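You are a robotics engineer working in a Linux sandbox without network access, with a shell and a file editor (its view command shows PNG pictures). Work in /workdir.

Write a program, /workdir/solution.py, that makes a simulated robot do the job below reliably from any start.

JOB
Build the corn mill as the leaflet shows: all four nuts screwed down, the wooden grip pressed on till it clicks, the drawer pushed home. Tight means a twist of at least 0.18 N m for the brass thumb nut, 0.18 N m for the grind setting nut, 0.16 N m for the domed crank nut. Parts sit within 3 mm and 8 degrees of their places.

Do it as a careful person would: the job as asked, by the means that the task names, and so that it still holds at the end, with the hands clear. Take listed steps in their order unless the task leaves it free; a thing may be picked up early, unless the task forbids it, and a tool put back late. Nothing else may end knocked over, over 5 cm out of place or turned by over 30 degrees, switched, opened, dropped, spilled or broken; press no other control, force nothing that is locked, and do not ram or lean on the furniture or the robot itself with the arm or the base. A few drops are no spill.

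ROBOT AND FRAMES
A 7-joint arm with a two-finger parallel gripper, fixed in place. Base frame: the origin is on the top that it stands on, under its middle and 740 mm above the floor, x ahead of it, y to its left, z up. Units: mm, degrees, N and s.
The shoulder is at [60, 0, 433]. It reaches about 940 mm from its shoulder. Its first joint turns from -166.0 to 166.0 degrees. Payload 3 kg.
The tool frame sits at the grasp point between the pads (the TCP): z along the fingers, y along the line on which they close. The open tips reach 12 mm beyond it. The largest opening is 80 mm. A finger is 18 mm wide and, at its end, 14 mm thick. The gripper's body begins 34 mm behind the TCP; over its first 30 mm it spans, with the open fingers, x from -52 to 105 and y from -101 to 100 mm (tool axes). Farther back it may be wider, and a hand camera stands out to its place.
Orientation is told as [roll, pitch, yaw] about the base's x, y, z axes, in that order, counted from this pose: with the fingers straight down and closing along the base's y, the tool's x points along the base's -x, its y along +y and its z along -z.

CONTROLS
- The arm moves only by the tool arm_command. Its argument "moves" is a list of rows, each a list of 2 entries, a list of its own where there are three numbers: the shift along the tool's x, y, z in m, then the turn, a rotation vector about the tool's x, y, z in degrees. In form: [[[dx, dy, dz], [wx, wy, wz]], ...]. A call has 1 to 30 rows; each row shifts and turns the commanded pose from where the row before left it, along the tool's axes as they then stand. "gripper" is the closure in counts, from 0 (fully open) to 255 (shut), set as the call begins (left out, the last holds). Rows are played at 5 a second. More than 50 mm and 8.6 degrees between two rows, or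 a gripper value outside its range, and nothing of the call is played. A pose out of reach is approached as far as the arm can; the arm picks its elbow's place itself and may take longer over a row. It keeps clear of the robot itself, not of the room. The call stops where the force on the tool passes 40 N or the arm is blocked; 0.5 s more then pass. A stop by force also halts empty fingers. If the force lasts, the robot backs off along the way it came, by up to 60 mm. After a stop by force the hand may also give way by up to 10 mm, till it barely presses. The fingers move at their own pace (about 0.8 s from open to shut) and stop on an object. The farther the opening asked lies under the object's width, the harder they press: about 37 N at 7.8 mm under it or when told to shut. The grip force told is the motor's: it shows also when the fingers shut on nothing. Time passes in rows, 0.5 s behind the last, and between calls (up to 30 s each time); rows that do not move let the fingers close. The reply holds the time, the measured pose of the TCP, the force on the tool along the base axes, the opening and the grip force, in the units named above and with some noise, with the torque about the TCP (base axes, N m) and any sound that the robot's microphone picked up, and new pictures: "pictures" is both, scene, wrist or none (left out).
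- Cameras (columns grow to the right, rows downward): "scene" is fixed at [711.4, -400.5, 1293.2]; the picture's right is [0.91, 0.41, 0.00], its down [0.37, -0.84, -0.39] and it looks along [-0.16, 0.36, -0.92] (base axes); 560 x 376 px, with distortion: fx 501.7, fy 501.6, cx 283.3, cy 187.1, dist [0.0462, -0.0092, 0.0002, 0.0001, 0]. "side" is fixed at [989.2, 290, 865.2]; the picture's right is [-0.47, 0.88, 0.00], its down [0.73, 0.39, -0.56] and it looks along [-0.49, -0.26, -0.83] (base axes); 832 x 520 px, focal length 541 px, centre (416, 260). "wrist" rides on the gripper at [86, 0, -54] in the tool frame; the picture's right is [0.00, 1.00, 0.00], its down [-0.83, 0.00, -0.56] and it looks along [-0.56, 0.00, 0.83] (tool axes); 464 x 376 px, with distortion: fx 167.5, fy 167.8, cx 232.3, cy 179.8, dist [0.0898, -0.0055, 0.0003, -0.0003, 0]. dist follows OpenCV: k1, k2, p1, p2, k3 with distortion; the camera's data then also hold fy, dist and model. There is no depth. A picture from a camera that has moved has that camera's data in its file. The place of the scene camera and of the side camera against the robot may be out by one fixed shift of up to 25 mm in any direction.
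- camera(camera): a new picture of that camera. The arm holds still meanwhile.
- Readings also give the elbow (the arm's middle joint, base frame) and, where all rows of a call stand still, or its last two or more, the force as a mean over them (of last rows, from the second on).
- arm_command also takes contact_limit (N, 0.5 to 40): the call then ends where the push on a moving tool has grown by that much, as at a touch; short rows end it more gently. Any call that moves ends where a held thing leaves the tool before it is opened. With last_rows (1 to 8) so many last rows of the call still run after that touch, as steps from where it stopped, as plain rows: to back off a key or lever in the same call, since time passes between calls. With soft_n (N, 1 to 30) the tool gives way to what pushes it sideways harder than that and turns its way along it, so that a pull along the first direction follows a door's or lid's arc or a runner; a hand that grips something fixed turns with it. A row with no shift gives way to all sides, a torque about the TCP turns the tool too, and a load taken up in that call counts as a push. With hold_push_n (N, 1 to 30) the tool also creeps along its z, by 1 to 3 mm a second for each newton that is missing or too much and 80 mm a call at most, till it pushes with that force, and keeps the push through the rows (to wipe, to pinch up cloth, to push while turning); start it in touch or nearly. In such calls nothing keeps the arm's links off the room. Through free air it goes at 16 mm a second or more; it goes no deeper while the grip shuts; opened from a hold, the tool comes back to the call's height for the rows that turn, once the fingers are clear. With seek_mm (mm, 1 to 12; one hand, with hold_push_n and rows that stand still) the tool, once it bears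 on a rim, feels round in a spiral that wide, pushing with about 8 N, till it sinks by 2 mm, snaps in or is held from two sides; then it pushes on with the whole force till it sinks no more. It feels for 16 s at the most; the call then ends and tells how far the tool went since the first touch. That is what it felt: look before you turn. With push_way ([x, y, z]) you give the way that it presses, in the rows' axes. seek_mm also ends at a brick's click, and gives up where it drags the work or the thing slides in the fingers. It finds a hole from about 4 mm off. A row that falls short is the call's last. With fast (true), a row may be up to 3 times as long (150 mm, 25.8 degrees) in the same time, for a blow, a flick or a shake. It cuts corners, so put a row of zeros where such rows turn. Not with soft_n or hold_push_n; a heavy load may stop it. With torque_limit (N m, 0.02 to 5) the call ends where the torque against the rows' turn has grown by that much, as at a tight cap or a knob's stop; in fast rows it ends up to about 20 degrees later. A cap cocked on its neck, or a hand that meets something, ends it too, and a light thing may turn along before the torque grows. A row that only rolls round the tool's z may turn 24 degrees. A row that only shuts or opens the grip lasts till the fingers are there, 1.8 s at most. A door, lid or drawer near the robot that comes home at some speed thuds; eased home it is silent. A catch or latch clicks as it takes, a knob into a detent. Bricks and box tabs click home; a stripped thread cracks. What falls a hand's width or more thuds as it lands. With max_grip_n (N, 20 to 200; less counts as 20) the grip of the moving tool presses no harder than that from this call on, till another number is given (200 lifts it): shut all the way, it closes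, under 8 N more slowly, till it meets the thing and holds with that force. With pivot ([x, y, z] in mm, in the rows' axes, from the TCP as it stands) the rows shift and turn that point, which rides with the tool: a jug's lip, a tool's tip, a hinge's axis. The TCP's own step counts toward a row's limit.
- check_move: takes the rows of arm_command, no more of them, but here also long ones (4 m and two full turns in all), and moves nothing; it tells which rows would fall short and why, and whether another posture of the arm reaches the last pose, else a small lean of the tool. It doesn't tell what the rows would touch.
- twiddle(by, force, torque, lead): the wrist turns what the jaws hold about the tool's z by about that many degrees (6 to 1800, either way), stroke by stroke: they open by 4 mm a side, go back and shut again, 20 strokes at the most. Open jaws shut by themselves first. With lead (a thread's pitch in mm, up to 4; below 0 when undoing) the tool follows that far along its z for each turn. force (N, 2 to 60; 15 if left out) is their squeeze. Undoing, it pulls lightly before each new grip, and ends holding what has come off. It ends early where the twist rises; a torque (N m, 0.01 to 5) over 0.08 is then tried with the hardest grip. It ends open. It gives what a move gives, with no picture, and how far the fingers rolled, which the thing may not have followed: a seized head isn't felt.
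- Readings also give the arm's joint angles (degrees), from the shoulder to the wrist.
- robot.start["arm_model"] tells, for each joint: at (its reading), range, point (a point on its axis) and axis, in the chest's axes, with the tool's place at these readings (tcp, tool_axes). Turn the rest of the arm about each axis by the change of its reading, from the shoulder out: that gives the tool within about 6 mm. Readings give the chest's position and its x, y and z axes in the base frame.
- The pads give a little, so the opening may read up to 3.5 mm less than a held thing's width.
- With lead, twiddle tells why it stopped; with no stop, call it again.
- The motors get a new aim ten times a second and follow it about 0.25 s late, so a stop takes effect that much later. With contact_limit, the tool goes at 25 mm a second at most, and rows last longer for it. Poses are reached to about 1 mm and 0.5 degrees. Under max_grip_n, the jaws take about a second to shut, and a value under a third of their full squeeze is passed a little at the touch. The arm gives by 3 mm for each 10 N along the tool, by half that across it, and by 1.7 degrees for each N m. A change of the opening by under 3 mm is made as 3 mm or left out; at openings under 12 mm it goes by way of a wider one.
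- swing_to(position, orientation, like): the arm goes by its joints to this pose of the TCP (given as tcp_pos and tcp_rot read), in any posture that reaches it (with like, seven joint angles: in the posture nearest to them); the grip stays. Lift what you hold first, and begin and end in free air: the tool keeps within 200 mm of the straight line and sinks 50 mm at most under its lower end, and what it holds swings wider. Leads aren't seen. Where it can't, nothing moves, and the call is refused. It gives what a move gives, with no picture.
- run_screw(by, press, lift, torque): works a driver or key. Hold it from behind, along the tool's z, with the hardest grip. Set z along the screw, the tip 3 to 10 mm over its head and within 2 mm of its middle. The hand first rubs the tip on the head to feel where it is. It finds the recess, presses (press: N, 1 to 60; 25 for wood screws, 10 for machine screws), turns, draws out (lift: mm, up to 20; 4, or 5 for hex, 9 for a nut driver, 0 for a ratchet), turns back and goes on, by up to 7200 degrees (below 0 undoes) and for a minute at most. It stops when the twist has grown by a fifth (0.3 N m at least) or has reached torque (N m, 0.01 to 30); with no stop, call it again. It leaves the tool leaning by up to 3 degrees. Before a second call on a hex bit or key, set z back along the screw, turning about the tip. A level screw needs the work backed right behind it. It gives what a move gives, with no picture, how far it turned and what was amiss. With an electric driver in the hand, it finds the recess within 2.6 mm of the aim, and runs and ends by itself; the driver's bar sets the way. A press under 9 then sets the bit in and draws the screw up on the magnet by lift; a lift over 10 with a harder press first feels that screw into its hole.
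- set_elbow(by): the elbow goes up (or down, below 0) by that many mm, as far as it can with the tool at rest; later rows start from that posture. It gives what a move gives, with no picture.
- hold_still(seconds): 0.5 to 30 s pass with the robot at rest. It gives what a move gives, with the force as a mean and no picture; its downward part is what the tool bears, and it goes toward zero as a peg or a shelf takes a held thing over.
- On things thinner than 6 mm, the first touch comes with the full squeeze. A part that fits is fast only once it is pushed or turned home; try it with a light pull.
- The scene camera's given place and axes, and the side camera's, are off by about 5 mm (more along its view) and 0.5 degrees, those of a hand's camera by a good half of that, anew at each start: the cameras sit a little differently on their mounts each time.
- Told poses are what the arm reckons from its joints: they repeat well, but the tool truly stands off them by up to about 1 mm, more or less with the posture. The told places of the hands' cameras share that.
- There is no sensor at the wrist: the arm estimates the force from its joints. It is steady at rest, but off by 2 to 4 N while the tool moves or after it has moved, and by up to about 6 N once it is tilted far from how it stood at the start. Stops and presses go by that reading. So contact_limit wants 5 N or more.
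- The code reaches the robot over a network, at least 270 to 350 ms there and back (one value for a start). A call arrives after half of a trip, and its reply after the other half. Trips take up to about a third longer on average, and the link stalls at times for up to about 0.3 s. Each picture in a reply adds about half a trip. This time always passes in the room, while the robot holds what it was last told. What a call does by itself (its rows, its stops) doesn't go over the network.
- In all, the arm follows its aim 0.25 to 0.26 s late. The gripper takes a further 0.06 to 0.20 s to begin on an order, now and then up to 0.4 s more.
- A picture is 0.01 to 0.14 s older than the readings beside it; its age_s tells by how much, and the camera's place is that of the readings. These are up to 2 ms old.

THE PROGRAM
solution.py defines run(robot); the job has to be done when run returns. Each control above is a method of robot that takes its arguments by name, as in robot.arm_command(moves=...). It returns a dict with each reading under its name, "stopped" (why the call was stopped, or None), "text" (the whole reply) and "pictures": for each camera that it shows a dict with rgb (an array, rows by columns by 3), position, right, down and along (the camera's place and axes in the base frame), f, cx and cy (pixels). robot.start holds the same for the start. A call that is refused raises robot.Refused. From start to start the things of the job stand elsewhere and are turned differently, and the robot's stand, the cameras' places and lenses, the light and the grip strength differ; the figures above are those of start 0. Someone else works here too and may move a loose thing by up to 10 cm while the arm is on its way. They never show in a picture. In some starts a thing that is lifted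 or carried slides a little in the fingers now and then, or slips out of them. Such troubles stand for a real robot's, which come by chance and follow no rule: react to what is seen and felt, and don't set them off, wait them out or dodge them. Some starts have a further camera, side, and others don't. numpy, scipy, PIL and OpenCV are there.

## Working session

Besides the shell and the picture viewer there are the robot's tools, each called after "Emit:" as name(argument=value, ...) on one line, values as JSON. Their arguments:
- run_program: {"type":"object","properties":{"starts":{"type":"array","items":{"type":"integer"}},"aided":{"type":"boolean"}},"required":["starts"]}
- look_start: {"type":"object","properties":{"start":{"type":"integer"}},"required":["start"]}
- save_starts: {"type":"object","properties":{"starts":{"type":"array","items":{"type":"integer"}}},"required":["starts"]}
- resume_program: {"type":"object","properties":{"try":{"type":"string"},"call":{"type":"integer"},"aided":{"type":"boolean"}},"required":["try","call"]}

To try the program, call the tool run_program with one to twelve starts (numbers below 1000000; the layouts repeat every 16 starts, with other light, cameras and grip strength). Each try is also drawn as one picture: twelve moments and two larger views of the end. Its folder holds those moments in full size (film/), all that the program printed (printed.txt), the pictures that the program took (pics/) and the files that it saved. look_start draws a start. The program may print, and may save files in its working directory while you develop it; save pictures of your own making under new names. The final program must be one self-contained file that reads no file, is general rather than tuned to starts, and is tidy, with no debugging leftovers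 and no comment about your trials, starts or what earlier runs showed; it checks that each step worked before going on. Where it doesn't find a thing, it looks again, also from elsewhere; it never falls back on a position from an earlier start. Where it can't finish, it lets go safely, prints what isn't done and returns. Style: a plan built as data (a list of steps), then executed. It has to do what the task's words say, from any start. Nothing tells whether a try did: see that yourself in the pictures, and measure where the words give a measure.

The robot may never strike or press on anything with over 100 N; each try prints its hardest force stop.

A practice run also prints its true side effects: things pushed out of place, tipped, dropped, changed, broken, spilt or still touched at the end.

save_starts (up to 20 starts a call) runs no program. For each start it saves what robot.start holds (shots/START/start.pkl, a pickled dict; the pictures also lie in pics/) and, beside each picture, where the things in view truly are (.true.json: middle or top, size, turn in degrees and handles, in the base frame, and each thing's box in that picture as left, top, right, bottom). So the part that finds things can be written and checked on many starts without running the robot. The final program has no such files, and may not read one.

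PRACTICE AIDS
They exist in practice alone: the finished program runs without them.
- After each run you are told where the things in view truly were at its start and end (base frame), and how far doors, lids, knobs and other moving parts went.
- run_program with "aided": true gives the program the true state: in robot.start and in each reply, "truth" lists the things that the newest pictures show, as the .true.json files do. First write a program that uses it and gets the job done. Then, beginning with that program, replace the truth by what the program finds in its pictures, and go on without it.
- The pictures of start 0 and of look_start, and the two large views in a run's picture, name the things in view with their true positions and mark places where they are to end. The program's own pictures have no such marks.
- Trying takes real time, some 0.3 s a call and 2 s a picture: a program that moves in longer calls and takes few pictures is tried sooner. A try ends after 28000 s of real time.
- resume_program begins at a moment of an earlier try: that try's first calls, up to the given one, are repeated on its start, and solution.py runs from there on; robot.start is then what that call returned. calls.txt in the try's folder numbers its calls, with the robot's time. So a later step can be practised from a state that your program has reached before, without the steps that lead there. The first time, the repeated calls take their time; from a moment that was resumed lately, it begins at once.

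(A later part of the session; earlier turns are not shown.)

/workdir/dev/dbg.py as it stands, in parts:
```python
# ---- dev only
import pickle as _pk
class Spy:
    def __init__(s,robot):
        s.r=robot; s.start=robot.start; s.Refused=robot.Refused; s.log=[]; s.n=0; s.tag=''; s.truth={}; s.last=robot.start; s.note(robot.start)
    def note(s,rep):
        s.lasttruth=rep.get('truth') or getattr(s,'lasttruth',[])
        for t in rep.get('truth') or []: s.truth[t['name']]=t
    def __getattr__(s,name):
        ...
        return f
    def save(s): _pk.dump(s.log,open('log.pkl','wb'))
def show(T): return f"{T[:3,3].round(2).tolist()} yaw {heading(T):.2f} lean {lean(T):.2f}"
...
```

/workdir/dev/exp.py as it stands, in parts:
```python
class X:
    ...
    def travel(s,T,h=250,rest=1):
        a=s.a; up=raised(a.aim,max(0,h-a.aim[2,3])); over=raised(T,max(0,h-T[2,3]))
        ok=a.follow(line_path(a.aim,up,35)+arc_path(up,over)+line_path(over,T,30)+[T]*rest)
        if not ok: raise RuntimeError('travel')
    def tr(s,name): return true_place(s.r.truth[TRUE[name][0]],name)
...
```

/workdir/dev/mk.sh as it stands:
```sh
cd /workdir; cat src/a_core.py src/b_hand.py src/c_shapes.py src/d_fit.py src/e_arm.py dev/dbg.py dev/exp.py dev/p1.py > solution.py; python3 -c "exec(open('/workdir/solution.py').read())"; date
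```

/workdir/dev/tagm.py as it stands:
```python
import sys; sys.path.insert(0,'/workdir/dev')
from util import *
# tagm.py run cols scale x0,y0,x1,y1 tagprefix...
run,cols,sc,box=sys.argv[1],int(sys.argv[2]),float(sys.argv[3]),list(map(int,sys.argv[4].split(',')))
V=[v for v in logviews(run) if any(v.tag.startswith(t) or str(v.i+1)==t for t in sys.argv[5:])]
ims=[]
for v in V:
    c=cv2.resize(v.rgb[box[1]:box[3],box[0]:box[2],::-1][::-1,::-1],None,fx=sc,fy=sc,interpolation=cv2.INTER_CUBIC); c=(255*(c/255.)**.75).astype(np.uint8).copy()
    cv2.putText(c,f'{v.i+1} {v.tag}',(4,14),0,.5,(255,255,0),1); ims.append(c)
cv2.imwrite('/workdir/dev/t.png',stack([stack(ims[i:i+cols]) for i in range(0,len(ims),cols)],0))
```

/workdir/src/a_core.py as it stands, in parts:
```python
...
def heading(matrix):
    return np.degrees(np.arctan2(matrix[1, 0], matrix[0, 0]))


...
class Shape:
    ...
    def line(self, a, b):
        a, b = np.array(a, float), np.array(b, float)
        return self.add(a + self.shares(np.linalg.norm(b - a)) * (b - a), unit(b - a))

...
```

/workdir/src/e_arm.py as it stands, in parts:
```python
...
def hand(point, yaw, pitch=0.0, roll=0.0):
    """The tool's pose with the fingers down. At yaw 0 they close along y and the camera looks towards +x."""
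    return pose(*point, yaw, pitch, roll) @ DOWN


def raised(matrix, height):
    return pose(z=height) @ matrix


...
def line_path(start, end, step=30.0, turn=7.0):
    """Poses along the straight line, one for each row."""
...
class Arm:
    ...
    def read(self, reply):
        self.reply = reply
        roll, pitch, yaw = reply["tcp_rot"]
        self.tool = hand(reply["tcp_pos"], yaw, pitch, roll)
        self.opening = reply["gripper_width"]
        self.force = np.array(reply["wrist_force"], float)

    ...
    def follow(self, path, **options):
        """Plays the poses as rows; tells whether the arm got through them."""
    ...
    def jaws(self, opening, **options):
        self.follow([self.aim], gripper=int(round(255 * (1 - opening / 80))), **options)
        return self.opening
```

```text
#10 arm14 {'gripper': 0} t17 p[583.3,-120.5,224.6] r[0.2,0.0,99.1] F[0.7,0.5,-2.2] M[0.13,0.15,0.01] w80.0 g0.1 j7 -112
#11 camera {'camera': 'wrist'}
#12 arm13 {'gripper': 0} t21 p[582.9,-120.7,224.8] r[-0.1,-0.1,-170.9] F[1.4,0.9,-1.3] M[-0.03,-0.05,0.23] w80.0 g0.0 j7 -198
#13 camera {'camera': 'wrist'}
#14 arm5 {'gripper': 0} t24 p[423.4,-75.5,224.8] r[-0.1,0.0,-171.0] F[1.0,-0.1,-2.3] M[0.04,-0.07,0.02] w80.0 g0.0 j7 -203
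#15 camera {'camera': 'wrist'}

start 10: the program ran to its end; ended at 26 s after 15 calls; force stops 0; side effects: none; picture: runs/010_start10/film.png
truly, at the start (base frame, mm): corn mill body middle [266.0, -453.0, 96.0], turned 119.0 degrees; meal drawer middle [580.0, -606.0, 31.0], turned 132.0 degrees; burr spring middle [201.0, -259.0, 16.0], turned 135.0 degrees; ring burr middle [514.0, -497.0, 20.0], turned 132.0 degrees; cone burr middle [120.0, -341.0, 35.0], turned 135.0 degrees; mill hopper middle [446.0, -653.0, 35.0], turned 132.0 degrees; mill crank middle [195.0, -161.0, 32.0], turned 135.0 degrees; brass thumb nut middle [151.0, -210.0, 16.0], turned 135.0 degrees; brass thumb nut middle [102.0, -160.0, 16.0], turned 135.0 degrees; grind setting nut middle [77.0, -284.0, 16.0], turned 135.0 degrees; domed crank nut middle [462.0, -544.0, 19.0], turned 132.0 degrees; wooden crank grip middle [28.0, -235.0, 27.0], turned 135.0 degrees; mill crank board middle [127.0, -235.0, 9.0], turned 135.0 degrees; mill hopper board middle [498.0, -606.0, 7.0], turned 132.0 degrees; corn mill leaflet middle [130.0, -685.0, 133.0], turned 137.0 degrees
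truly, at the end (base frame, mm): corn mill body middle [266.0, -453.0, 96.0], turned 119.0 degrees; meal drawer middle [580.0, -606.0, 31.0], turned 132.0 degrees; burr spring middle [201.0, -259.0, 16.0], turned 135.0 degrees; ring burr middle [514.0, -497.0, 20.0], turned 132.0 degrees; cone burr middle [120.0, -341.0, 35.0], turned 135.0 degrees; mill hopper middle [446.0, -653.0, 35.0], turned 132.0 degrees; mill crank middle [195.0, -161.0, 32.0], turned 135.0 degrees; brass thumb nut middle [151.0, -210.0, 16.0], turned 135.0 degrees; brass thumb nut middle [102.0, -160.0, 16.0], turned 135.0 degrees; grind setting nut middle [77.0, -284.0, 16.0], turned 135.0 degrees; domed crank nut middle [462.0, -544.0, 19.0], turned 132.0 degrees; wooden crank grip middle [28.0, -235.0, 27.0], turned 135.0 degrees; mill crank board middle [127.0, -235.0, 9.0], turned 135.0 degrees; corn mill leaflet middle [130.0, -685.0, 133.0], turned 137.0 degrees; green hose plug middle [-110.0, -177.0, 16.0], turned -121.0 degrees
#1 arm1  t1 p[319.4,-363.9,319.3] r[0.0,0.0,-0.1] F[-2.0,0.4,-0.2] M[-0.35,-0.22,0.01] w79.9 g0.0 j7 -54
#2 arm10 {'gripper': 0} t4 p[262.2,-455.0,319.6] r[-0.2,0.0,-61.2] F[-0.8,0.2,0.5] M[-0.29,0.06,-0.02] w79.9 g0.1 j7 -5
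#3 camera {'camera': 'wrist'}
#4 arm6 {'gripper': 0} t6 p[396.6,-552.9,224.5] r[0.0,0.0,-61.0] F[-1.7,1.2,1.6] M[-0.3,0.1,-0.08] w79.9 g0.0 j7 1
#5 camera {'camera': 'wrist'}
#6 arm14 {'gripper': 0} t10 p[262.9,-455.7,224.4] r[-0.1,0.1,-151.1] F[-2.3,-2.4,2.8] M[0.23,-0.2,0.11] w79.9 g0.0 j7 78
#7 camera {'camera': 'wrist'}
#8 arm14 {'gripper': 0} t15 p[262.5,-455.4,224.7] r[-0.2,0.2,-61.1] F[-1.9,1.1,-0.2] M[-0.29,-0.01,-0.04] w79.9 g0.1 j7 -8
#9 camera {'camera': 'wrist'}
#10 arm13 {'gripper': 0} t19 p[262.7,-455.2,224.5] r[0.1,-0.1,29.1] F[-1.9,0.9,0.5] M[-0.12,-0.07,0.13] w79.9 g0.1 j7 -95
#11 camera {'camera': 'wrist'}
#12 arm14 {'gripper': 0} t23 p[262.9,-455.4,224.7] r[0.2,0.0,119.1] F[-1.5,-1.0,2.0] M[-0.1,-0.12,-0.03] w79.9 g0.0 j7 -181
#13 camera {'camera': 'wrist'}
#14 arm6 {'gripper': 0} t25 p[250.4,-290.1,225.0] r[0.2,0.1,119.0] F[-0.9,0.1,2.0] M[-0.22,-0.05,0.05] w79.9 g0.1 j7 -181
#15 camera {'camera': 'wrist'}

start 11: the program ran to its end; ended at 26 s after 15 calls; force stops 0; side effects: none; picture: runs/010_start11/film.png
truly, at the start (base frame, mm): corn mill body middle [596.0, -126.0, 96.0], turned 177.0 degrees; meal drawer middle [902.0, -5.0, 31.0], turned -180.0 degrees; burr spring middle [402.0, -34.0, 16.0], turned -180.0 degrees; ring burr middle [777.0, 17.0, 20.0], turned -180.0 degrees; cone burr middle [402.0, -149.0, 35.0], turned -180.0 degrees; mill hopper middle [847.0, -137.0, 35.0], turned -180.0 degrees; mill crank middle [328.0, 31.0, 32.0], turned -180.0 degrees; brass thumb nut middle [332.0, -34.0, 16.0], turned -180.0 degrees; brass thumb nut middle [262.0, -35.0, 16.0], turned -180.0 degrees; grind setting nut middle [332.0, -139.0, 16.0], turned -180.0 degrees; domed crank nut middle [777.0, -53.0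, 19.0], turned -180.0 degrees; wooden crank grip middle [262.0, -140.0, 27.0], turned -180.0 degrees; mill crank board middle [332.0, -69.0, 9.0], turned -180.0 degrees
truly, at the end (base frame, mm): corn mill body middle [596.0, -126.0, 96.0], turned 177.0 degrees; meal drawer middle [902.0, -5.0, 31.0], turned -180.0 degrees; burr spring middle [402.0, -34.0, 16.0], turned -180.0 degrees; ring burr middle [777.0, 17.0, 20.0], turned -180.0 degrees; cone burr middle [402.0, -149.0, 35.0], turned -180.0 degrees; mill hopper middle [847.0, -137.0, 35.0], turned -180.0 degrees; mill crank middle [328.0, 31.0, 32.0], turned -180.0 degrees; brass thumb nut middle [332.0, -34.0, 16.0], turned -180.0 degrees; brass thumb nut middle [262.0, -35.0, 16.0], turned -180.0 degrees; grind setting nut middle [332.0, -139.0, 16.0], turned -180.0 degrees; domed crank nut middle [777.0, -53.0, 19.0], turned -180.0 degrees; wooden crank grip middle [262.0, -140.0, 27.0], turned -180.0 degrees; mill crank board middle [332.0, -69.0, 9.0], turned -180.0 degrees; corn mill leaflet middle [633.0, -379.0, 133.0], turned -172.0 degrees; green hose plug middle [124.0, -196.0, 16.0], turned -76.0 degrees; green hose plug middle [86.0, -196.0, 16.0], turned -100.0 degrees
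#1 arm1  t1 p[459.1,86.6,319.9] r[0.0,0.0,-0.1] F[0.1,0.2,1.2] M[-0.01,0.05,-0.17] w80.1 g0.0 j7 12
#2 arm8 {'gripper': 0} t4 p[595.6,-131.0,320.4] r[0.2,0.2,-2.9] F[-0.8,1.0,1.0] M[-0.13,-0.03,-0.16] w80.1 g0.2 j7 -13
#3 camera {'camera': 'wrist'}
#4 arm6 {'gripper': 0} t6 p[749.3,-68.5,224.4] r[0.1,0.3,-2.8] F[0.7,-0.5,1.6] M[0.05,-0.01,-0.15] w80.1 g0.0 j7 -6
#5 camera {'camera': 'wrist'}
#6 arm14 {'gripper': 0} t10 p[596.3,-130.5,225.0] r[0.2,0.0,-93.1] F[0.0,0.1,1.3] M[0.17,-0.08,-0.19] w80.1 g0.2 j7 68
#7 camera {'camera': 'wrist'}
#8 arm13 {'gripper': 0} t14 p[596.2,-131.0,225.0] r[0.0,0.0,-2.9] F[0.3,0.0,2.0] M[0.19,0.01,0.02] w80.1 g0.1 j7 -15
#9 camera {'camera': 'wrist'}
#10 arm14 {'gripper': 0} t19 p[596.2,-130.4,224.4] r[0.2,-0.1,87.2] F[0.1,-0.3,1.5] M[0.14,-0.1,-0.05] w80.1 g0.1 j7 -99
#11 camera {'camera': 'wrist'}
#12 arm13 {'gripper': 0} t23 p[596.1,-130.8,224.4] r[0.0,-0.2,176.9] F[-0.9,-0.1,0.1] M[0.06,-0.12,-0.02] w80.1 g0.0 j7 -184
#13 camera {'camera': 'wrist'}
#14 arm6 {'gripper': 0} t25 p[449.9,-53.5,224.9] r[0.0,-0.2,176.9] F[0.5,-1.6,2.5] M[0.28,-0.03,-0.22] w80.1 g0.0 j7 -186
#15 camera {'camera': 'wrist'}

start 12: the program ran to its end; ended at 25 s after 15 calls; force stops 0; side effects: none; picture: runs/010_start12/film.png
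truly, at the start (base frame, mm): corn mill body middle [262.0, -520.0, 96.0], turned 147.0 degrees; meal drawer middle [552.0, -688.0, 31.0], turned 131.0 degrees; burr spring middle [205.0, -327.0, 16.0], turned 132.0 degrees; ring burr middle [488.0, -578.0, 20.0], turned 131.0 degrees; cone burr middle [119.0, -403.0, 35.0], turned 132.0 degrees; mill hopper middle [417.0, -733.0, 35.0], turned 131.0 degrees; mill crank middle [205.0, -229.0, 32.0], turned 132.0 degrees; brass thumb nut middle [158.0, -274.0, 16.0], turned 132.0 degrees; brass thumb nut middle [112.0, -222.0, 16.0], turned 132.0 degrees; grind setting nut middle [80.0, -344.0, 16.0], turned 132.0 degrees; domed crank nut middle [435.0, -624.0, 19.0], turned 131.0 degrees; wooden crank grip middle [33.0, -292.0, 27.0], turned 132.0 degrees; green hose middle [-215.0, -304.0, 12.0]; corn mill leaflet middle [112.0, -713.0, 133.0], turned 127.0 degrees
truly, at the end (base frame, mm): corn mill body middle [262.0, -520.0, 96.0], turned 147.0 degrees; meal drawer middle [552.0, -688.0, 31.0], turned 131.0 degrees; burr spring middle [205.0, -327.0, 16.0], turned 132.0 degrees; ring burr middle [488.0, -578.0, 20.0], turned 131.0 degrees; cone burr middle [119.0, -403.0, 35.0], turned 132.0 degrees; mill hopper middle [417.0, -733.0, 35.0], turned 131.0 degrees; mill crank middle [205.0, -229.0, 32.0], turned 132.0 degrees; brass thumb nut middle [158.0, -274.0, 16.0], turned 132.0 degrees; brass thumb nut middle [112.0, -222.0, 16.0], turned 132.0 degrees; grind setting nut middle [80.0, -344.0, 16.0], turned 132.0 degrees; domed crank nut middle [435.0, -624.0, 19.0], turned 131.0 degrees; wooden crank grip middle [33.0, -292.0, 27.0], turned 132.0 degrees; mill crank board middle [132.0, -298.0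, 9.0], turned 132.0 degrees; corn mill leaflet middle [112.0, -713.0, 133.0], turned 127.0 degrees; green hose plug middle [-100.0, -226.0, 16.0], turned -124.0 degrees; green hose plug middle [-125.0, -197.0, 16.0], turned -148.0 degrees
#1 arm1  t1 p[-123.1,-497.7,382.1] r[0.0,0.0,0.0] F[0.0,0.3,0.4] M[-0.02,0.04,-0.03] w79.9 g0.1 j7 -110
#2 arm11 {'gripper': 0} t4 p[259.6,-523.7,320.5] r[-0.2,-0.1,-32.9] F[1.0,-0.1,-1.1] M[0.25,-0.13,-0.14] w79.9 g0.0 j7 -33
#3 camera {'camera': 'wrist'}
#4 arm6 {'gripper': 0} t6 p[423.5,-546.3,224.4] r[-0.1,-0.1,-32.9] F[0.9,0.1,-0.6] M[0.08,0.08,0.16] w79.9 g0.1 j7 -16
#5 camera {'camera': 'wrist'}
#6 arm14 {'gripper': 0} t10 p[259.3,-523.7,225.5] r[0.2,0.1,-122.9] F[-0.6,0.4,-0.2] M[0.16,-0.17,-0.02] w79.9 g0.1 j7 52
#7 camera {'camera': 'wrist'}
#8 arm14 {'gripper': 0} t14 p[259.5,-524.2,225.5] r[-0.1,0.2,-32.9] F[0.3,0.0,0.1] M[0.2,-0.13,-0.09] w79.9 g0.1 j7 -30
#9 camera {'camera': 'wrist'}
#10 arm13 {'gripper': 0} t18 p[259.7,-523.6,225.2] r[0.2,-0.1,57.0] F[1.2,-0.7,-0.8] M[0.36,0.03,-0.01] w79.9 g0.1 j7 -113
#11 camera {'camera': 'wrist'}
#12 arm13 {'gripper': 0} t22 p[259.0,-524.0,225.3] r[0.1,0.0,147.0] F[2.4,-0.5,0.0] M[0.24,0.17,0.04] w79.9 g0.2 j7 -195
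#13 camera {'camera': 'wrist'}
#14 arm5 {'gripper': 0} t24 p[172.3,-384.8,223.1] r[0.1,0.0,146.9] F[0.3,-0.9,-0.2] M[0.31,-0.07,0.05] w79.9 g0.0 j7 -208
#15 camera {'camera': 'wrist'}

start 14: the program ran to its end; ended at 26 s after 15 calls; force stops 0; side effects: none; picture: runs/010_start14/film.png
truly, at the start (base frame, mm): corn mill body middle [555.0, -104.0, 96.0], turned 180.0 degrees; meal drawer middle [883.0, 20.0, 31.0], turned 180.0 degrees; burr spring middle [374.0, -27.0, 16.0], turned -175.0 degrees; ring burr middle [758.0, 43.0, 20.0], turned 180.0 degrees; cone burr middle [384.0, -142.0, 35.0], turned -175.0 degrees; mill hopper middle [828.0, -112.0, 35.0], turned 180.0 degrees; mill crank middle [296.0, 32.0, 32.0], turned -175.0 degrees; brass thumb nut middle [305.0, -33.0, 16.0], turned -175.0 degrees; brass thumb nut middle [235.0, -38.0, 16.0], turned -175.0 degrees; grind setting nut middle [313.0, -137.0, 16.0], turned -175.0 degrees; domed crank nut middle [758.0, -27.0, 19.0], turned 180.0 degrees; wooden crank grip middle [243.0, -143.0, 27.0], turned -175.0 degrees; corn mill leaflet middle [559.0, -334.0, 133.0], turned -176.0 degrees; green hose middle [103.0, -349.0, 12.0]; green hose plug middle [110.0, -210.0, 16.0], turned -71.0 degrees; green hose plug middle [72.0, -213.0, 16.0], turned -95.0 degrees
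truly, at the end (base frame, mm): corn mill body middle [555.0, -104.0, 96.0], turned 180.0 degrees; meal drawer middle [883.0, 20.0, 31.0], turned 180.0 degrees; burr spring middle [374.0, -27.0, 16.0], turned -175.0 degrees; ring burr middle [758.0, 43.0, 20.0], turned 180.0 degrees; cone burr middle [384.0, -142.0, 35.0], turned -175.0 degrees; mill hopper middle [828.0, -112.0, 35.0], turned 180.0 degrees; mill crank middle [296.0, 32.0, 32.0], turned -175.0 degrees; brass thumb nut middle [305.0, -33.0, 16.0], turned -175.0 degrees; brass thumb nut middle [235.0, -38.0, 16.0], turned -175.0 degrees; grind setting nut middle [313.0, -137.0, 16.0], turned -175.0 degrees; domed crank nut middle [758.0, -27.0, 19.0], turned 180.0 degrees; wooden crank grip middle [243.0, -143.0, 27.0], turned -175.0 degrees; mill crank board middle [307.0, -68.0, 9.0], turned -175.0 degrees; corn mill leaflet middle [559.0, -334.0, 133.0], turned -176.0 degrees; green hose plug middle [72.0, -213.0, 16.0], turned -95.0 degrees
#1 arm1  t1 p[353.1,-374.8,320.1] r[0.0,0.0,0.0] F[-0.8,0.4,1.1] M[-0.19,-0.08,-0.22] w80.2 g0.0 j7 -52
#2 arm10 {'gripper': 0} t4 p[554.6,-108.7,319.6] r[0.0,0.1,0.0] F[-1.1,-0.5,1.8] M[-0.19,-0.06,-0.21] w80.2 g0.0 j7 -12
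#3 camera {'camera': 'wrist'}
#4 arm6 {'gripper': 0} t6 p[704.9,-38.9,224.7] r[0.0,0.1,0.1] F[0.5,-0.8,-0.5] M[-0.14,0.3,0.01] w80.2 g0.1 j7 5
#5 camera {'camera': 'wrist'}
#6 arm14 {'gripper': 0} t11 p[554.7,-109.2,225.1] r[0.1,0.1,-90.1] F[-1.5,0.8,2.0] M[-0.28,-0.1,-0.08] w80.2 g0.1 j7 78
#7 camera {'camera': 'wrist'}
#8 arm13 {'gripper': 0} t15 p[554.8,-109.0,224.3] r[0.1,0.3,-0.1] F[-0.6,-0.9,0.5] M[-0.13,0.03,-0.08] w80.2 g0.0 j7 -8
#9 camera {'camera': 'wrist'}
#10 arm13 {'gripper': 0} t19 p[555.1,-109.0,225.1] r[0.2,0.0,90.1] F[-1.5,-1.1,0.8] M[-0.08,-0.11,-0.1] w80.2 g0.0 j7 -93
#11 camera {'camera': 'wrist'}
#12 arm14 {'gripper': 0} t23 p[554.6,-108.9,224.7] r[-0.1,0.2,-179.9] F[-0.8,-0.8,-0.3] M[-0.24,-0.02,-0.08] w80.2 g0.1 j7 -176
#13 camera {'camera': 'wrist'}
#14 arm6 {'gripper': 0} t25 p[405.2,-39.3,224.9] r[0.0,-0.1,180.0] F[-0.1,-0.6,0.7] M[-0.2,-0.05,-0.15] w80.2 g0.0 j7 -203
#15 camera {'camera': 'wrist'}

start 15: the program ran to its end; ended at 25 s after 15 calls; force stops 0; side effects: none; picture: runs/010_start15/film.png
truly, at the start (base frame, mm): corn mill body middle [574.0, -208.0, 96.0], turned -175.0 degrees; meal drawer middle [896.0, -93.0, 31.0], turned 177.0 degrees; burr spring middle [395.0, -69.0, 16.0], turned 176.0 degrees; ring burr middle [772.0, -63.0, 20.0], turned 177.0 degrees; cone burr middle [387.0, -184.0, 35.0], turned 176.0 degrees; mill hopper middle [834.0, -221.0, 35.0], turned 177.0 degrees; mill crank middle [326.0, 0.0, 32.0], turned 176.0 degrees; brass thumb nut middle [325.0, -65.0, 16.0], turned 176.0 degrees; brass thumb nut middle [255.0, -60.0, 16.0], turned 176.0 degrees; grind setting nut middle [318.0, -170.0, 16.0], turned 176.0 degrees; domed crank nut middle [768.0, -133.0, 19.0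], turned 177.0 degrees; wooden crank grip middle [248.0, -165.0, 27.0], turned 176.0 degrees; mill crank board middle [323.0, -100.0, 9.0], turned 176.0 degrees
truly, at the end (base frame, mm): corn mill body middle [574.0, -208.0, 96.0], turned -175.0 degrees; meal drawer middle [896.0, -93.0, 31.0], turned 177.0 degrees; burr spring middle [395.0, -69.0, 16.0], turned 176.0 degrees; ring burr middle [772.0, -63.0, 20.0], turned 177.0 degrees; cone burr middle [387.0, -184.0, 35.0], turned 176.0 degrees; mill hopper middle [834.0, -221.0, 35.0], turned 177.0 degrees; mill crank middle [326.0, 0.0, 32.0], turned 176.0 degrees; brass thumb nut middle [325.0, -65.0, 16.0], turned 176.0 degrees; brass thumb nut middle [255.0, -60.0, 16.0], turned 176.0 degrees; grind setting nut middle [318.0, -170.0, 16.0], turned 176.0 degrees; domed crank nut middle [768.0, -133.0, 19.0], turned 177.0 degrees; wooden crank grip middle [248.0, -165.0, 27.0], turned 176.0 degrees; mill crank board middle [323.0, -100.0, 9.0], turned 176.0 degrees; corn mill leaflet middle [547.0, -421.0, 133.0], turned 179.0 degrees; green hose plug middle [107.0, -211.0, 16.0], turned -80.0 degrees; green hose plug middle [69.0, -209.0, 16.0], turned -104.0 degrees
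#1 arm1  t1 p[455.9,-5.9,320.0] r[0.0,-0.1,0.0] F[0.7,-1.1,-0.3] M[0.18,0.1,-0.27] w80.0 g0.1 j7 -1
#2 arm8 {'gripper': 0} t3 p[574.7,-212.9,320.0] r[0.1,-0.1,4.9] F[-1.8,-0.3,-2.0] M[-0.05,0.01,-0.09] w80.0 g0.0 j7 -29
#3 camera {'camera': 'wrist'}
#4 arm6 {'gripper': 0} t6 p[717.9,-130.0,225.2] r[0.0,0.0,4.9] F[-1.3,-1.1,-0.2] M[-0.03,-0.03,-0.1] w80.0 g0.0 j7 -19
#5 camera {'camera': 'wrist'}
#6 arm14 {'gripper': 0} t10 p[574.0,-212.8,225.1] r[0.1,0.2,-84.8] F[0.7,-0.8,-1.3] M[0.18,0.34,-0.06] w80.0 g0.0 j7 51
#7 camera {'camera': 'wrist'}
#8 arm13 {'gripper': 0} t14 p[574.4,-213.0,224.6] r[0.0,0.2,4.8] F[1.0,-1.3,-0.8] M[0.22,0.26,-0.16] w80.0 g0.1 j7 -32
#9 camera {'camera': 'wrist'}
#10 arm13 {'gripper': 0} t18 p[574.4,-212.6,224.7] r[0.1,-0.1,95.1] F[-0.4,-0.7,-0.7] M[-0.02,0.08,0.06] w80.0 g0.1 j7 -116
#11 camera {'camera': 'wrist'}
#12 arm13 {'gripper': 0} t22 p[574.5,-212.9,224.9] r[0.0,-0.1,-175.0] F[1.4,-0.7,-0.9] M[0.15,0.23,0.01] w80.0 g0.1 j7 -199
#13 camera {'camera': 'wrist'}
#14 arm5 {'gripper': 0} t24 p[418.7,-155.9,224.8] r[0.0,-0.1,-175.1] F[1.2,-1.1,-0.7] M[0.18,0.13,-0.13] w80.0 g0.1 j7 -209
#15 camera {'camera': 'wrist'}
```

```bash
cd /workdir; for r in runs/010_*; do echo $r $(stat -c %y $r/solution.py | cut -c12-19) $(stat -c %y $r/printed.txt | cut -c12-19); done; python3 dev/tagm.py 010_start3 4 1.0 0,0,464,376 first far cal near; cp dev/t.png dev/t2.png;  python3 dev/tagm.py 010_start9 4 1.0 0,0,464,376 first far cal near; python3 -c "
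import cv2,numpy as np
cv2.imwrite('dev/t.png',np.vstack([cv2.imread('dev/t2.png'),cv2.imread('dev/t.png')]))"
```

```text
runs/010_start0 13:22:41 13:23:17
runs/010_start1 13:22:24 13:22:59
runs/010_start10 13:23:01 13:23:36
runs/010_start11 13:22:22 13:22:56
runs/010_start12 13:22:41 13:23:16
runs/010_start14 13:23:02 13:23:36
runs/010_start15 13:22:43 13:23:18
runs/010_start2 13:22:24 13:22:59
runs/010_start3 13:23:01 13:23:35
runs/010_start5 13:22:24 13:22:58
runs/010_start7 13:22:43 13:23:17
runs/010_start9 13:23:02 13:23:34
```

View /workdir/dev/t.png

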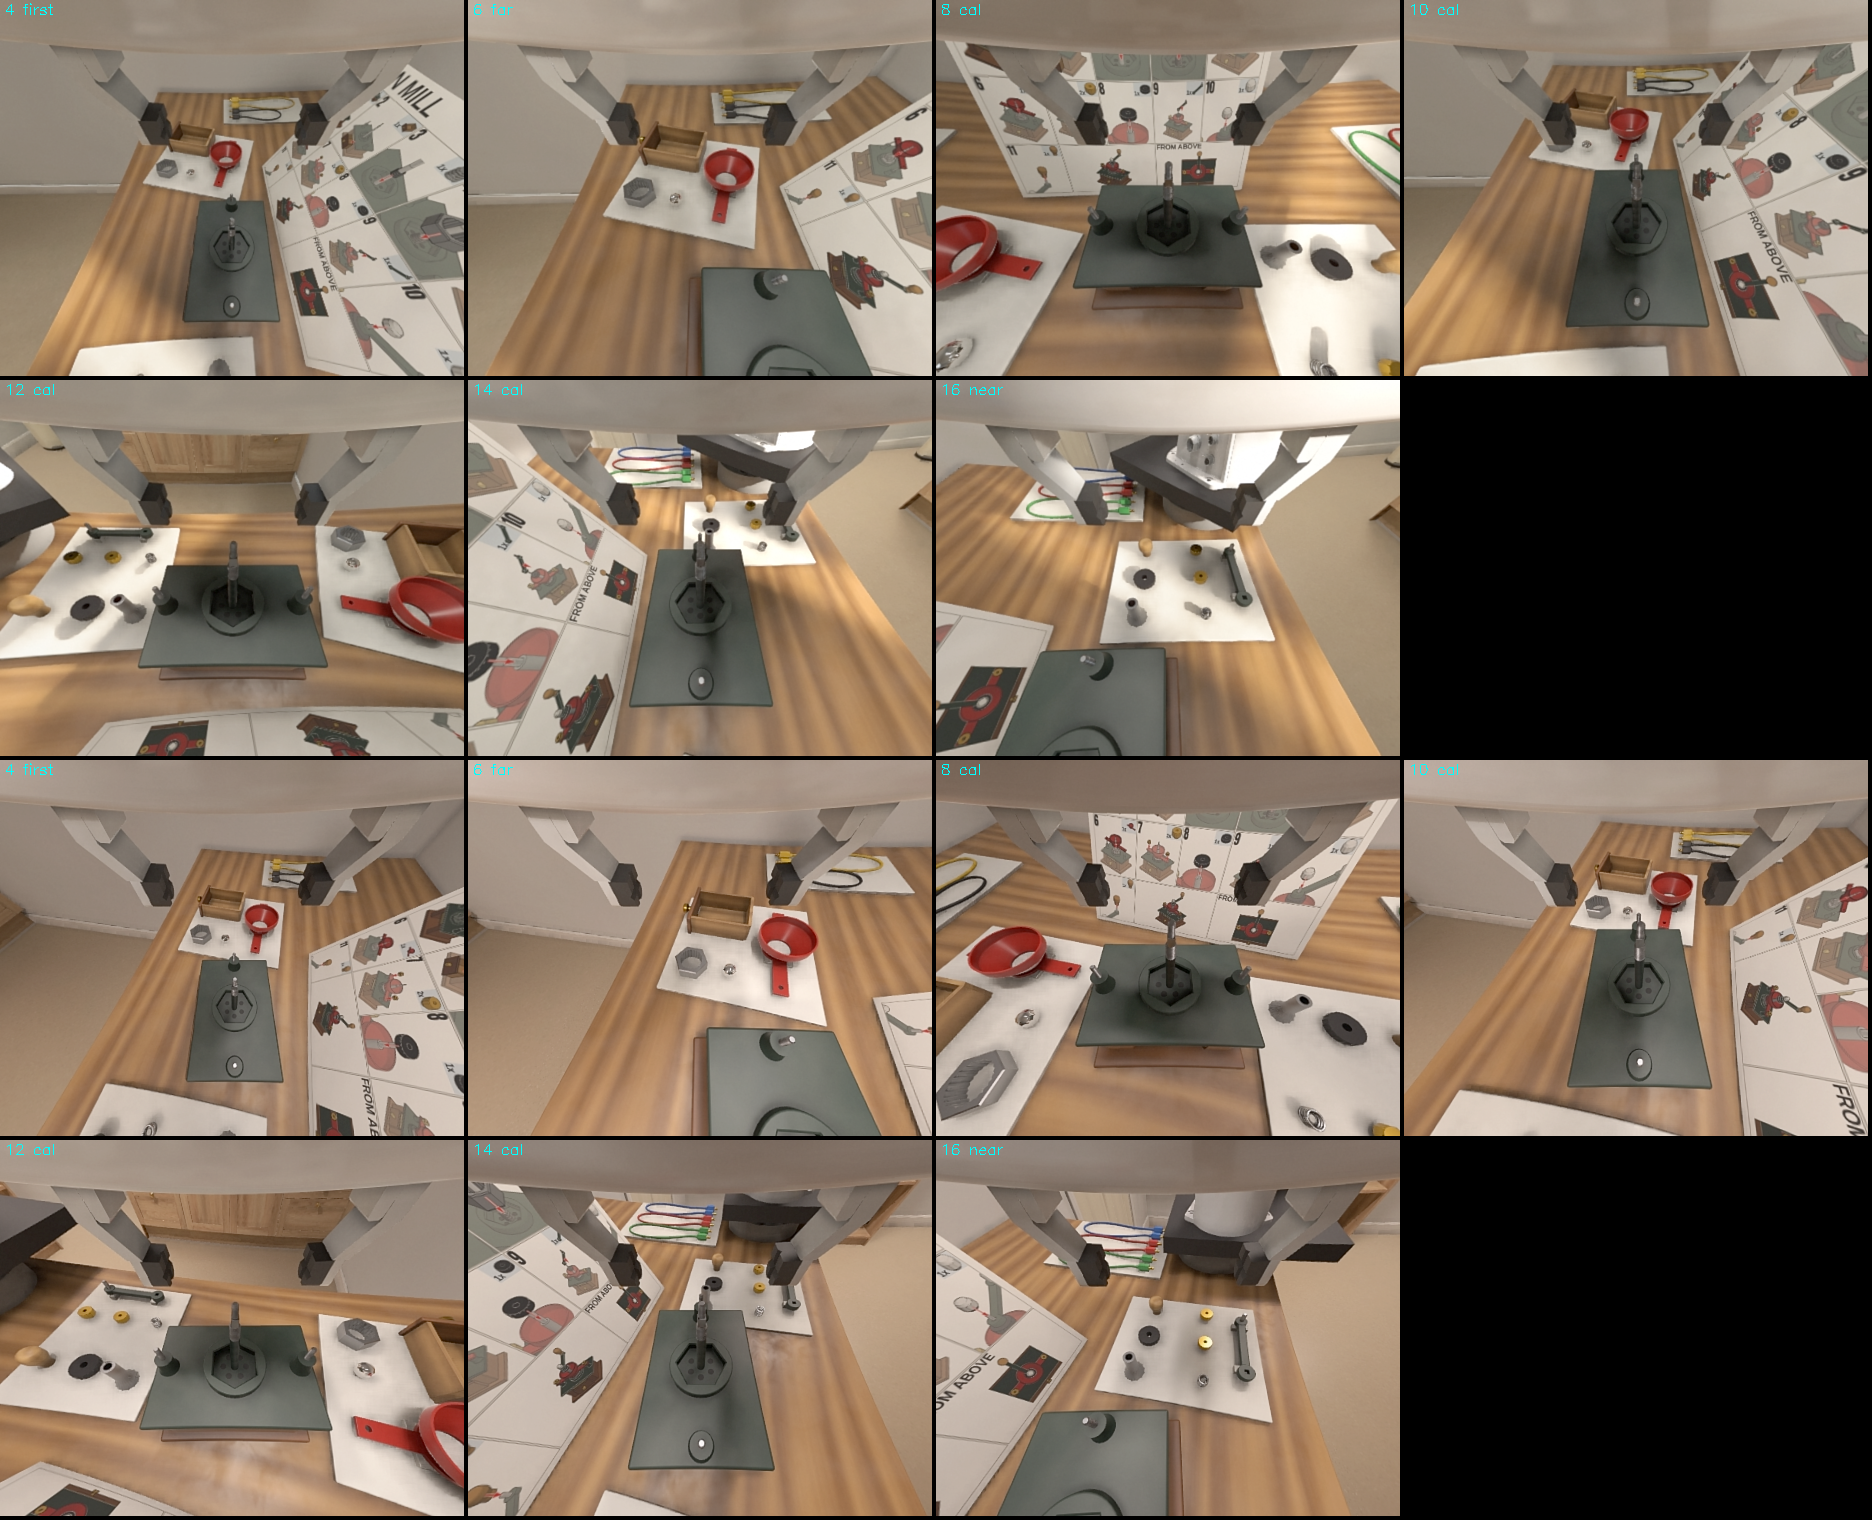

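```bash
cd /workdir && python3 - <<'E'
import re
s=open('dev/dbg.py').read()
s=s.replace("import pickle as _pk\n","import pickle as _pk\nimport builtins as _bi\n_LOG=[]\ndef print(*a):\n    _LOG.append(' '.join(map(str,a)))\n    if str(a[0]).startswith('!'): _bi.print(*a)\n")
s=s.replace("def save(s): _pk.dump(s.log,open('log.pkl','wb'))","def save(s): _pk.dump(s.log,open('log.pkl','wb')); open('log.txt','w').write('\\n'.join(_LOG)+'\\n')")
open('dev/dbg.py','w').write(s)
E
cat > dev/p1.py <<'E'
def run(robot):
    x=X(robot); a=x.a
    try:
        B=x.tr('body'); by=heading(B)+180
        a.line(raised(a.aim,max(0,320-a.aim[2,3])),40)
        if B[1,3]>-100: yaw=-90; L=[(-60,0),(-52,0),(-44,0),(-36,0),(-30,0),(-24,0),(-18,0),(-45,15),(-45,25),(-45,35),(-45,45),(-24,40),(-24,70),(-24,95),(-30,60),(-18,95)]
        elif B[1,3]>-140: yaw=90; L=[(18,0),(26,0),(34,0),(45,0),(60,0),(70,0),(80,0),(90,0),(100,0),(108,0),(90,15),(90,25),(90,35),(90,48),(55,20),(55,35)]
        else: yaw=0; L=[(0,-70),(0,-85),(0,-95),(0,-103),(0,-108),(14,-80),(20,-80),(26,-80),(32,-80),(-45,-25),(-45,-40),(90,-25),(90,-40)]
        first=True; out=[]
        for px,py in L:
            T=hand([0,0,0],by+yaw); T[:3,3]=B[:3,3]+[0,0,192-28]-T[:3,:3]@[px,py,0]
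            if first: x.travel(T,300,0); a.jaws(30 if abs(px)>15 else 0); first=False
            else: a.follow(line_path(a.aim,raised(a.aim,164-a.aim[2,3]))+line_path(raised(a.aim,164-a.aim[2,3]),T))
            ok=a.line(raised(T,-58),2.5,contact_limit=5)
            out.append(f"({px},{py}):{192-a.tool[2,3]:.0f}{'+' if ok else ''}")
        a.line(raised(a.aim,120))
        print('!',' '.join(out))
    finally: x.r.save()
E
sh dev/mk.sh
```

```text
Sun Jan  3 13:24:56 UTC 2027
```

Emit:
run_program(starts=[8,4,15], aided=true)

```text
start 8: the program ran to its end; ended at 100 s after 35 calls; force stops 1, the hardest at 40 N; side effects: none; picture: runs/011_start8/film.png
truly, at the start (base frame, mm): corn mill body middle [579.0, -91.0, 96.0], turned -179.0 degrees; meal drawer middle [885.0, 31.0, 31.0], turned -176.0 degrees; burr spring middle [397.0, -7.0, 16.0], turned -176.0 degrees; ring burr middle [759.0, 46.0, 20.0], turned -176.0 degrees; cone burr middle [404.0, -122.0, 35.0], turned -176.0 degrees; mill hopper middle [839.0, -104.0, 35.0], turned -176.0 degrees; mill crank middle [319.0, 53.0, 32.0], turned -176.0 degrees; brass thumb nut middle [327.0, -11.0, 16.0], turned -176.0 degrees; brass thumb nut middle [257.0, -16.0, 16.0], turned -176.0 degrees; grind setting nut middle [333.0, -116.0, 16.0], turned -176.0 degrees; domed crank nut middle [764.0, -23.0, 19.0], turned -176.0 degrees; wooden crank grip middle [264.0, -121.0, 27.0], turned -176.0 degrees; corn mill leaflet middle [562.0, -343.0, 133.0], turned -178.0 degrees; mill crank board middle [329.0, -46.0, 9.0], turned -176.0 degrees; green hose plug middle [129.0, -185.0, 16.0], turned -72.0 degrees; green hose middle [120.0, -324.0, 12.0]
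truly, at the end (base frame, mm): corn mill body middle [579.0, -91.0, 96.0], turned -179.0 degrees; meal drawer middle [885.0, 31.0, 31.0], turned -176.0 degrees; burr spring middle [397.0, -7.0, 16.0], turned -176.0 degrees; ring burr middle [759.0, 46.0, 20.0], turned -176.0 degrees; cone burr middle [404.0, -122.0, 35.0], turned -176.0 degrees; mill hopper middle [839.0, -104.0, 35.0], turned -176.0 degrees; mill crank middle [319.0, 53.0, 32.0], turned -176.0 degrees; brass thumb nut middle [327.0, -11.0, 16.0], turned -176.0 degrees; brass thumb nut middle [257.0, -16.0, 16.0], turned -176.0 degrees; grind setting nut middle [333.0, -116.0, 16.0], turned -176.0 degrees; domed crank nut middle [764.0, -23.0, 19.0], turned -176.0 degrees; wooden crank grip middle [264.0, -121.0, 27.0], turned -176.0 degrees; mill crank board middle [329.0, -46.0, 9.0], turned -176.0 degrees; corn mill leaflet middle [562.0, -343.0, 133.0], turned -178.0 degrees; mill hopper board middle [834.0, -34.0, 7.0], turned -176.0 degrees
! (-60,0):85+ (-52,0):44 (-44,0):44 (-36,0):44 (-30,0):44 (-24,0):86+ (-18,0):34 (-45,15):44 (-45,25):86+ (-45,35):86+ (-45,45):84+ (-24,40):84+ (-24,70):84+ (-24,95):84+ (-30,60):83+ (-18,95):38

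start 4: the program ran to its end; ended at 106 s after 35 calls; force stops 0; side effects: none; picture: runs/011_start4/film.png
truly, at the start (base frame, mm): corn mill body middle [575.0, -122.0, 96.0], turned -175.0 degrees; meal drawer middle [895.0, -40.0, 31.0], turned 177.0 degrees; burr spring middle [389.0, -35.0, 16.0], turned 178.0 degrees; ring burr middle [772.0, -10.0, 20.0], turned 177.0 degrees; cone burr middle [386.0, -150.0, 35.0], turned 178.0 degrees; mill hopper middle [833.0, -169.0, 35.0], turned 177.0 degrees; mill crank middle [318.0, 32.0, 32.0], turned 178.0 degrees; brass thumb nut middle [319.0, -33.0, 16.0], turned 178.0 degrees; brass thumb nut middle [249.0, -31.0, 16.0], turned 178.0 degrees; grind setting nut middle [316.0, -138.0, 16.0], turned 178.0 degrees; domed crank nut middle [768.0, -80.0, 19.0], turned 177.0 degrees; wooden crank grip middle [246.0, -136.0, 27.0], turned 178.0 degrees; mill crank board middle [318.0, -68.0, 9.0], turned 178.0 degrees; corn mill leaflet middle [615.0, -380.0, 133.0], turned -179.0 degrees
truly, at the end (base frame, mm): corn mill body middle [575.0, -122.0, 96.0], turned -175.0 degrees; meal drawer middle [895.0, -40.0, 31.0], turned 177.0 degrees; burr spring middle [389.0, -35.0, 16.0], turned 178.0 degrees; ring burr middle [772.0, -10.0, 20.0], turned 177.0 degrees; cone burr middle [386.0, -150.0, 35.0], turned 178.0 degrees; mill hopper middle [833.0, -169.0, 35.0], turned 177.0 degrees; mill crank middle [318.0, 32.0, 32.0], turned 178.0 degrees; brass thumb nut middle [319.0, -33.0, 16.0], turned 178.0 degrees; brass thumb nut middle [249.0, -31.0, 16.0], turned 178.0 degrees; grind setting nut middle [316.0, -138.0, 16.0], turned 178.0 degrees; domed crank nut middle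 [768.0, -80.0, 19.0], turned 177.0 degrees; wooden crank grip middle [246.0, -136.0, 27.0], turned 178.0 degrees; mill hopper board middle [837.0, -99.0, 7.0], turned 177.0 degrees; corn mill leaflet middle [615.0, -380.0, 133.0], turned -179.0 degrees; mill crank board middle [318.0, -68.0, 9.0], turned 178.0 degrees
! (18,0):35 (26,0):86+ (34,0):85+ (45,0):81 (60,0):75 (70,0):71 (80,0):58 (90,0):51 (100,0):52 (108,0):66 (90,15):66 (90,25):85+ (90,35):85+ (90,48):84+ (55,20):84+ (55,35):84+

start 15: the program ran to its end; ended at 75 s after 29 calls; force stops 0; side effects: none; picture: runs/011_start15/film.png
truly, at the start (base frame, mm): corn mill body middle [574.0, -208.0, 96.0], turned -175.0 degrees; meal drawer middle [896.0, -93.0, 31.0], turned 177.0 degrees; burr spring middle [395.0, -69.0, 16.0], turned 176.0 degrees; ring burr middle [772.0, -63.0, 20.0], turned 177.0 degrees; cone burr middle [387.0, -184.0, 35.0], turned 176.0 degrees; mill hopper middle [834.0, -221.0, 35.0], turned 177.0 degrees; mill crank middle [326.0, 0.0, 32.0], turned 176.0 degrees; brass thumb nut middle [325.0, -65.0, 16.0], turned 176.0 degrees; brass thumb nut middle [255.0, -60.0, 16.0], turned 176.0 degrees; grind setting nut middle [318.0, -170.0, 16.0], turned 176.0 degrees; domed crank nut middle [768.0, -133.0, 19.0], turned 177.0 degrees; wooden crank grip middle [248.0, -165.0, 27.0], turned 176.0 degrees; mill crank board middle [323.0, -100.0, 9.0], turned 176.0 degrees
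truly, at the end (base frame, mm): corn mill body middle [574.0, -208.0, 96.0], turned -175.0 degrees; meal drawer middle [896.0, -93.0, 31.0], turned 177.0 degrees; burr spring middle [395.0, -69.0, 16.0], turned 176.0 degrees; ring burr middle [772.0, -63.0, 20.0], turned 177.0 degrees; cone burr middle [387.0, -184.0, 35.0], turned 176.0 degrees; mill hopper middle [834.0, -221.0, 35.0], turned 177.0 degrees; mill crank middle [326.0, 0.0, 32.0], turned 176.0 degrees; brass thumb nut middle [325.0, -65.0, 16.0], turned 176.0 degrees; brass thumb nut middle [255.0, -60.0, 16.0], turned 176.0 degrees; grind setting nut middle [318.0, -170.0, 16.0], turned 176.0 degrees; domed crank nut middle [768.0, -133.0, 19.0], turned 177.0 degrees; wooden crank grip middle [248.0, -165.0, 27.0], turned 176.0 degrees; mill hopper board middle [837.0, -151.0, 7.0], turned 177.0 degrees; corn mill leaflet middle [547.0, -421.0, 133.0], turned 179.0 degrees; mill crank board middle [323.0, -100.0, 9.0], turned 176.0 degrees
! (0,-70):34 (0,-85):34 (0,-95):33 (0,-103):59 (0,-108):85+ (14,-80):34 (20,-80):48 (26,-80):80 (32,-80):86+ (-45,-25):40 (-45,-40):85+ (90,-25):84+ (90,-40):85+
```

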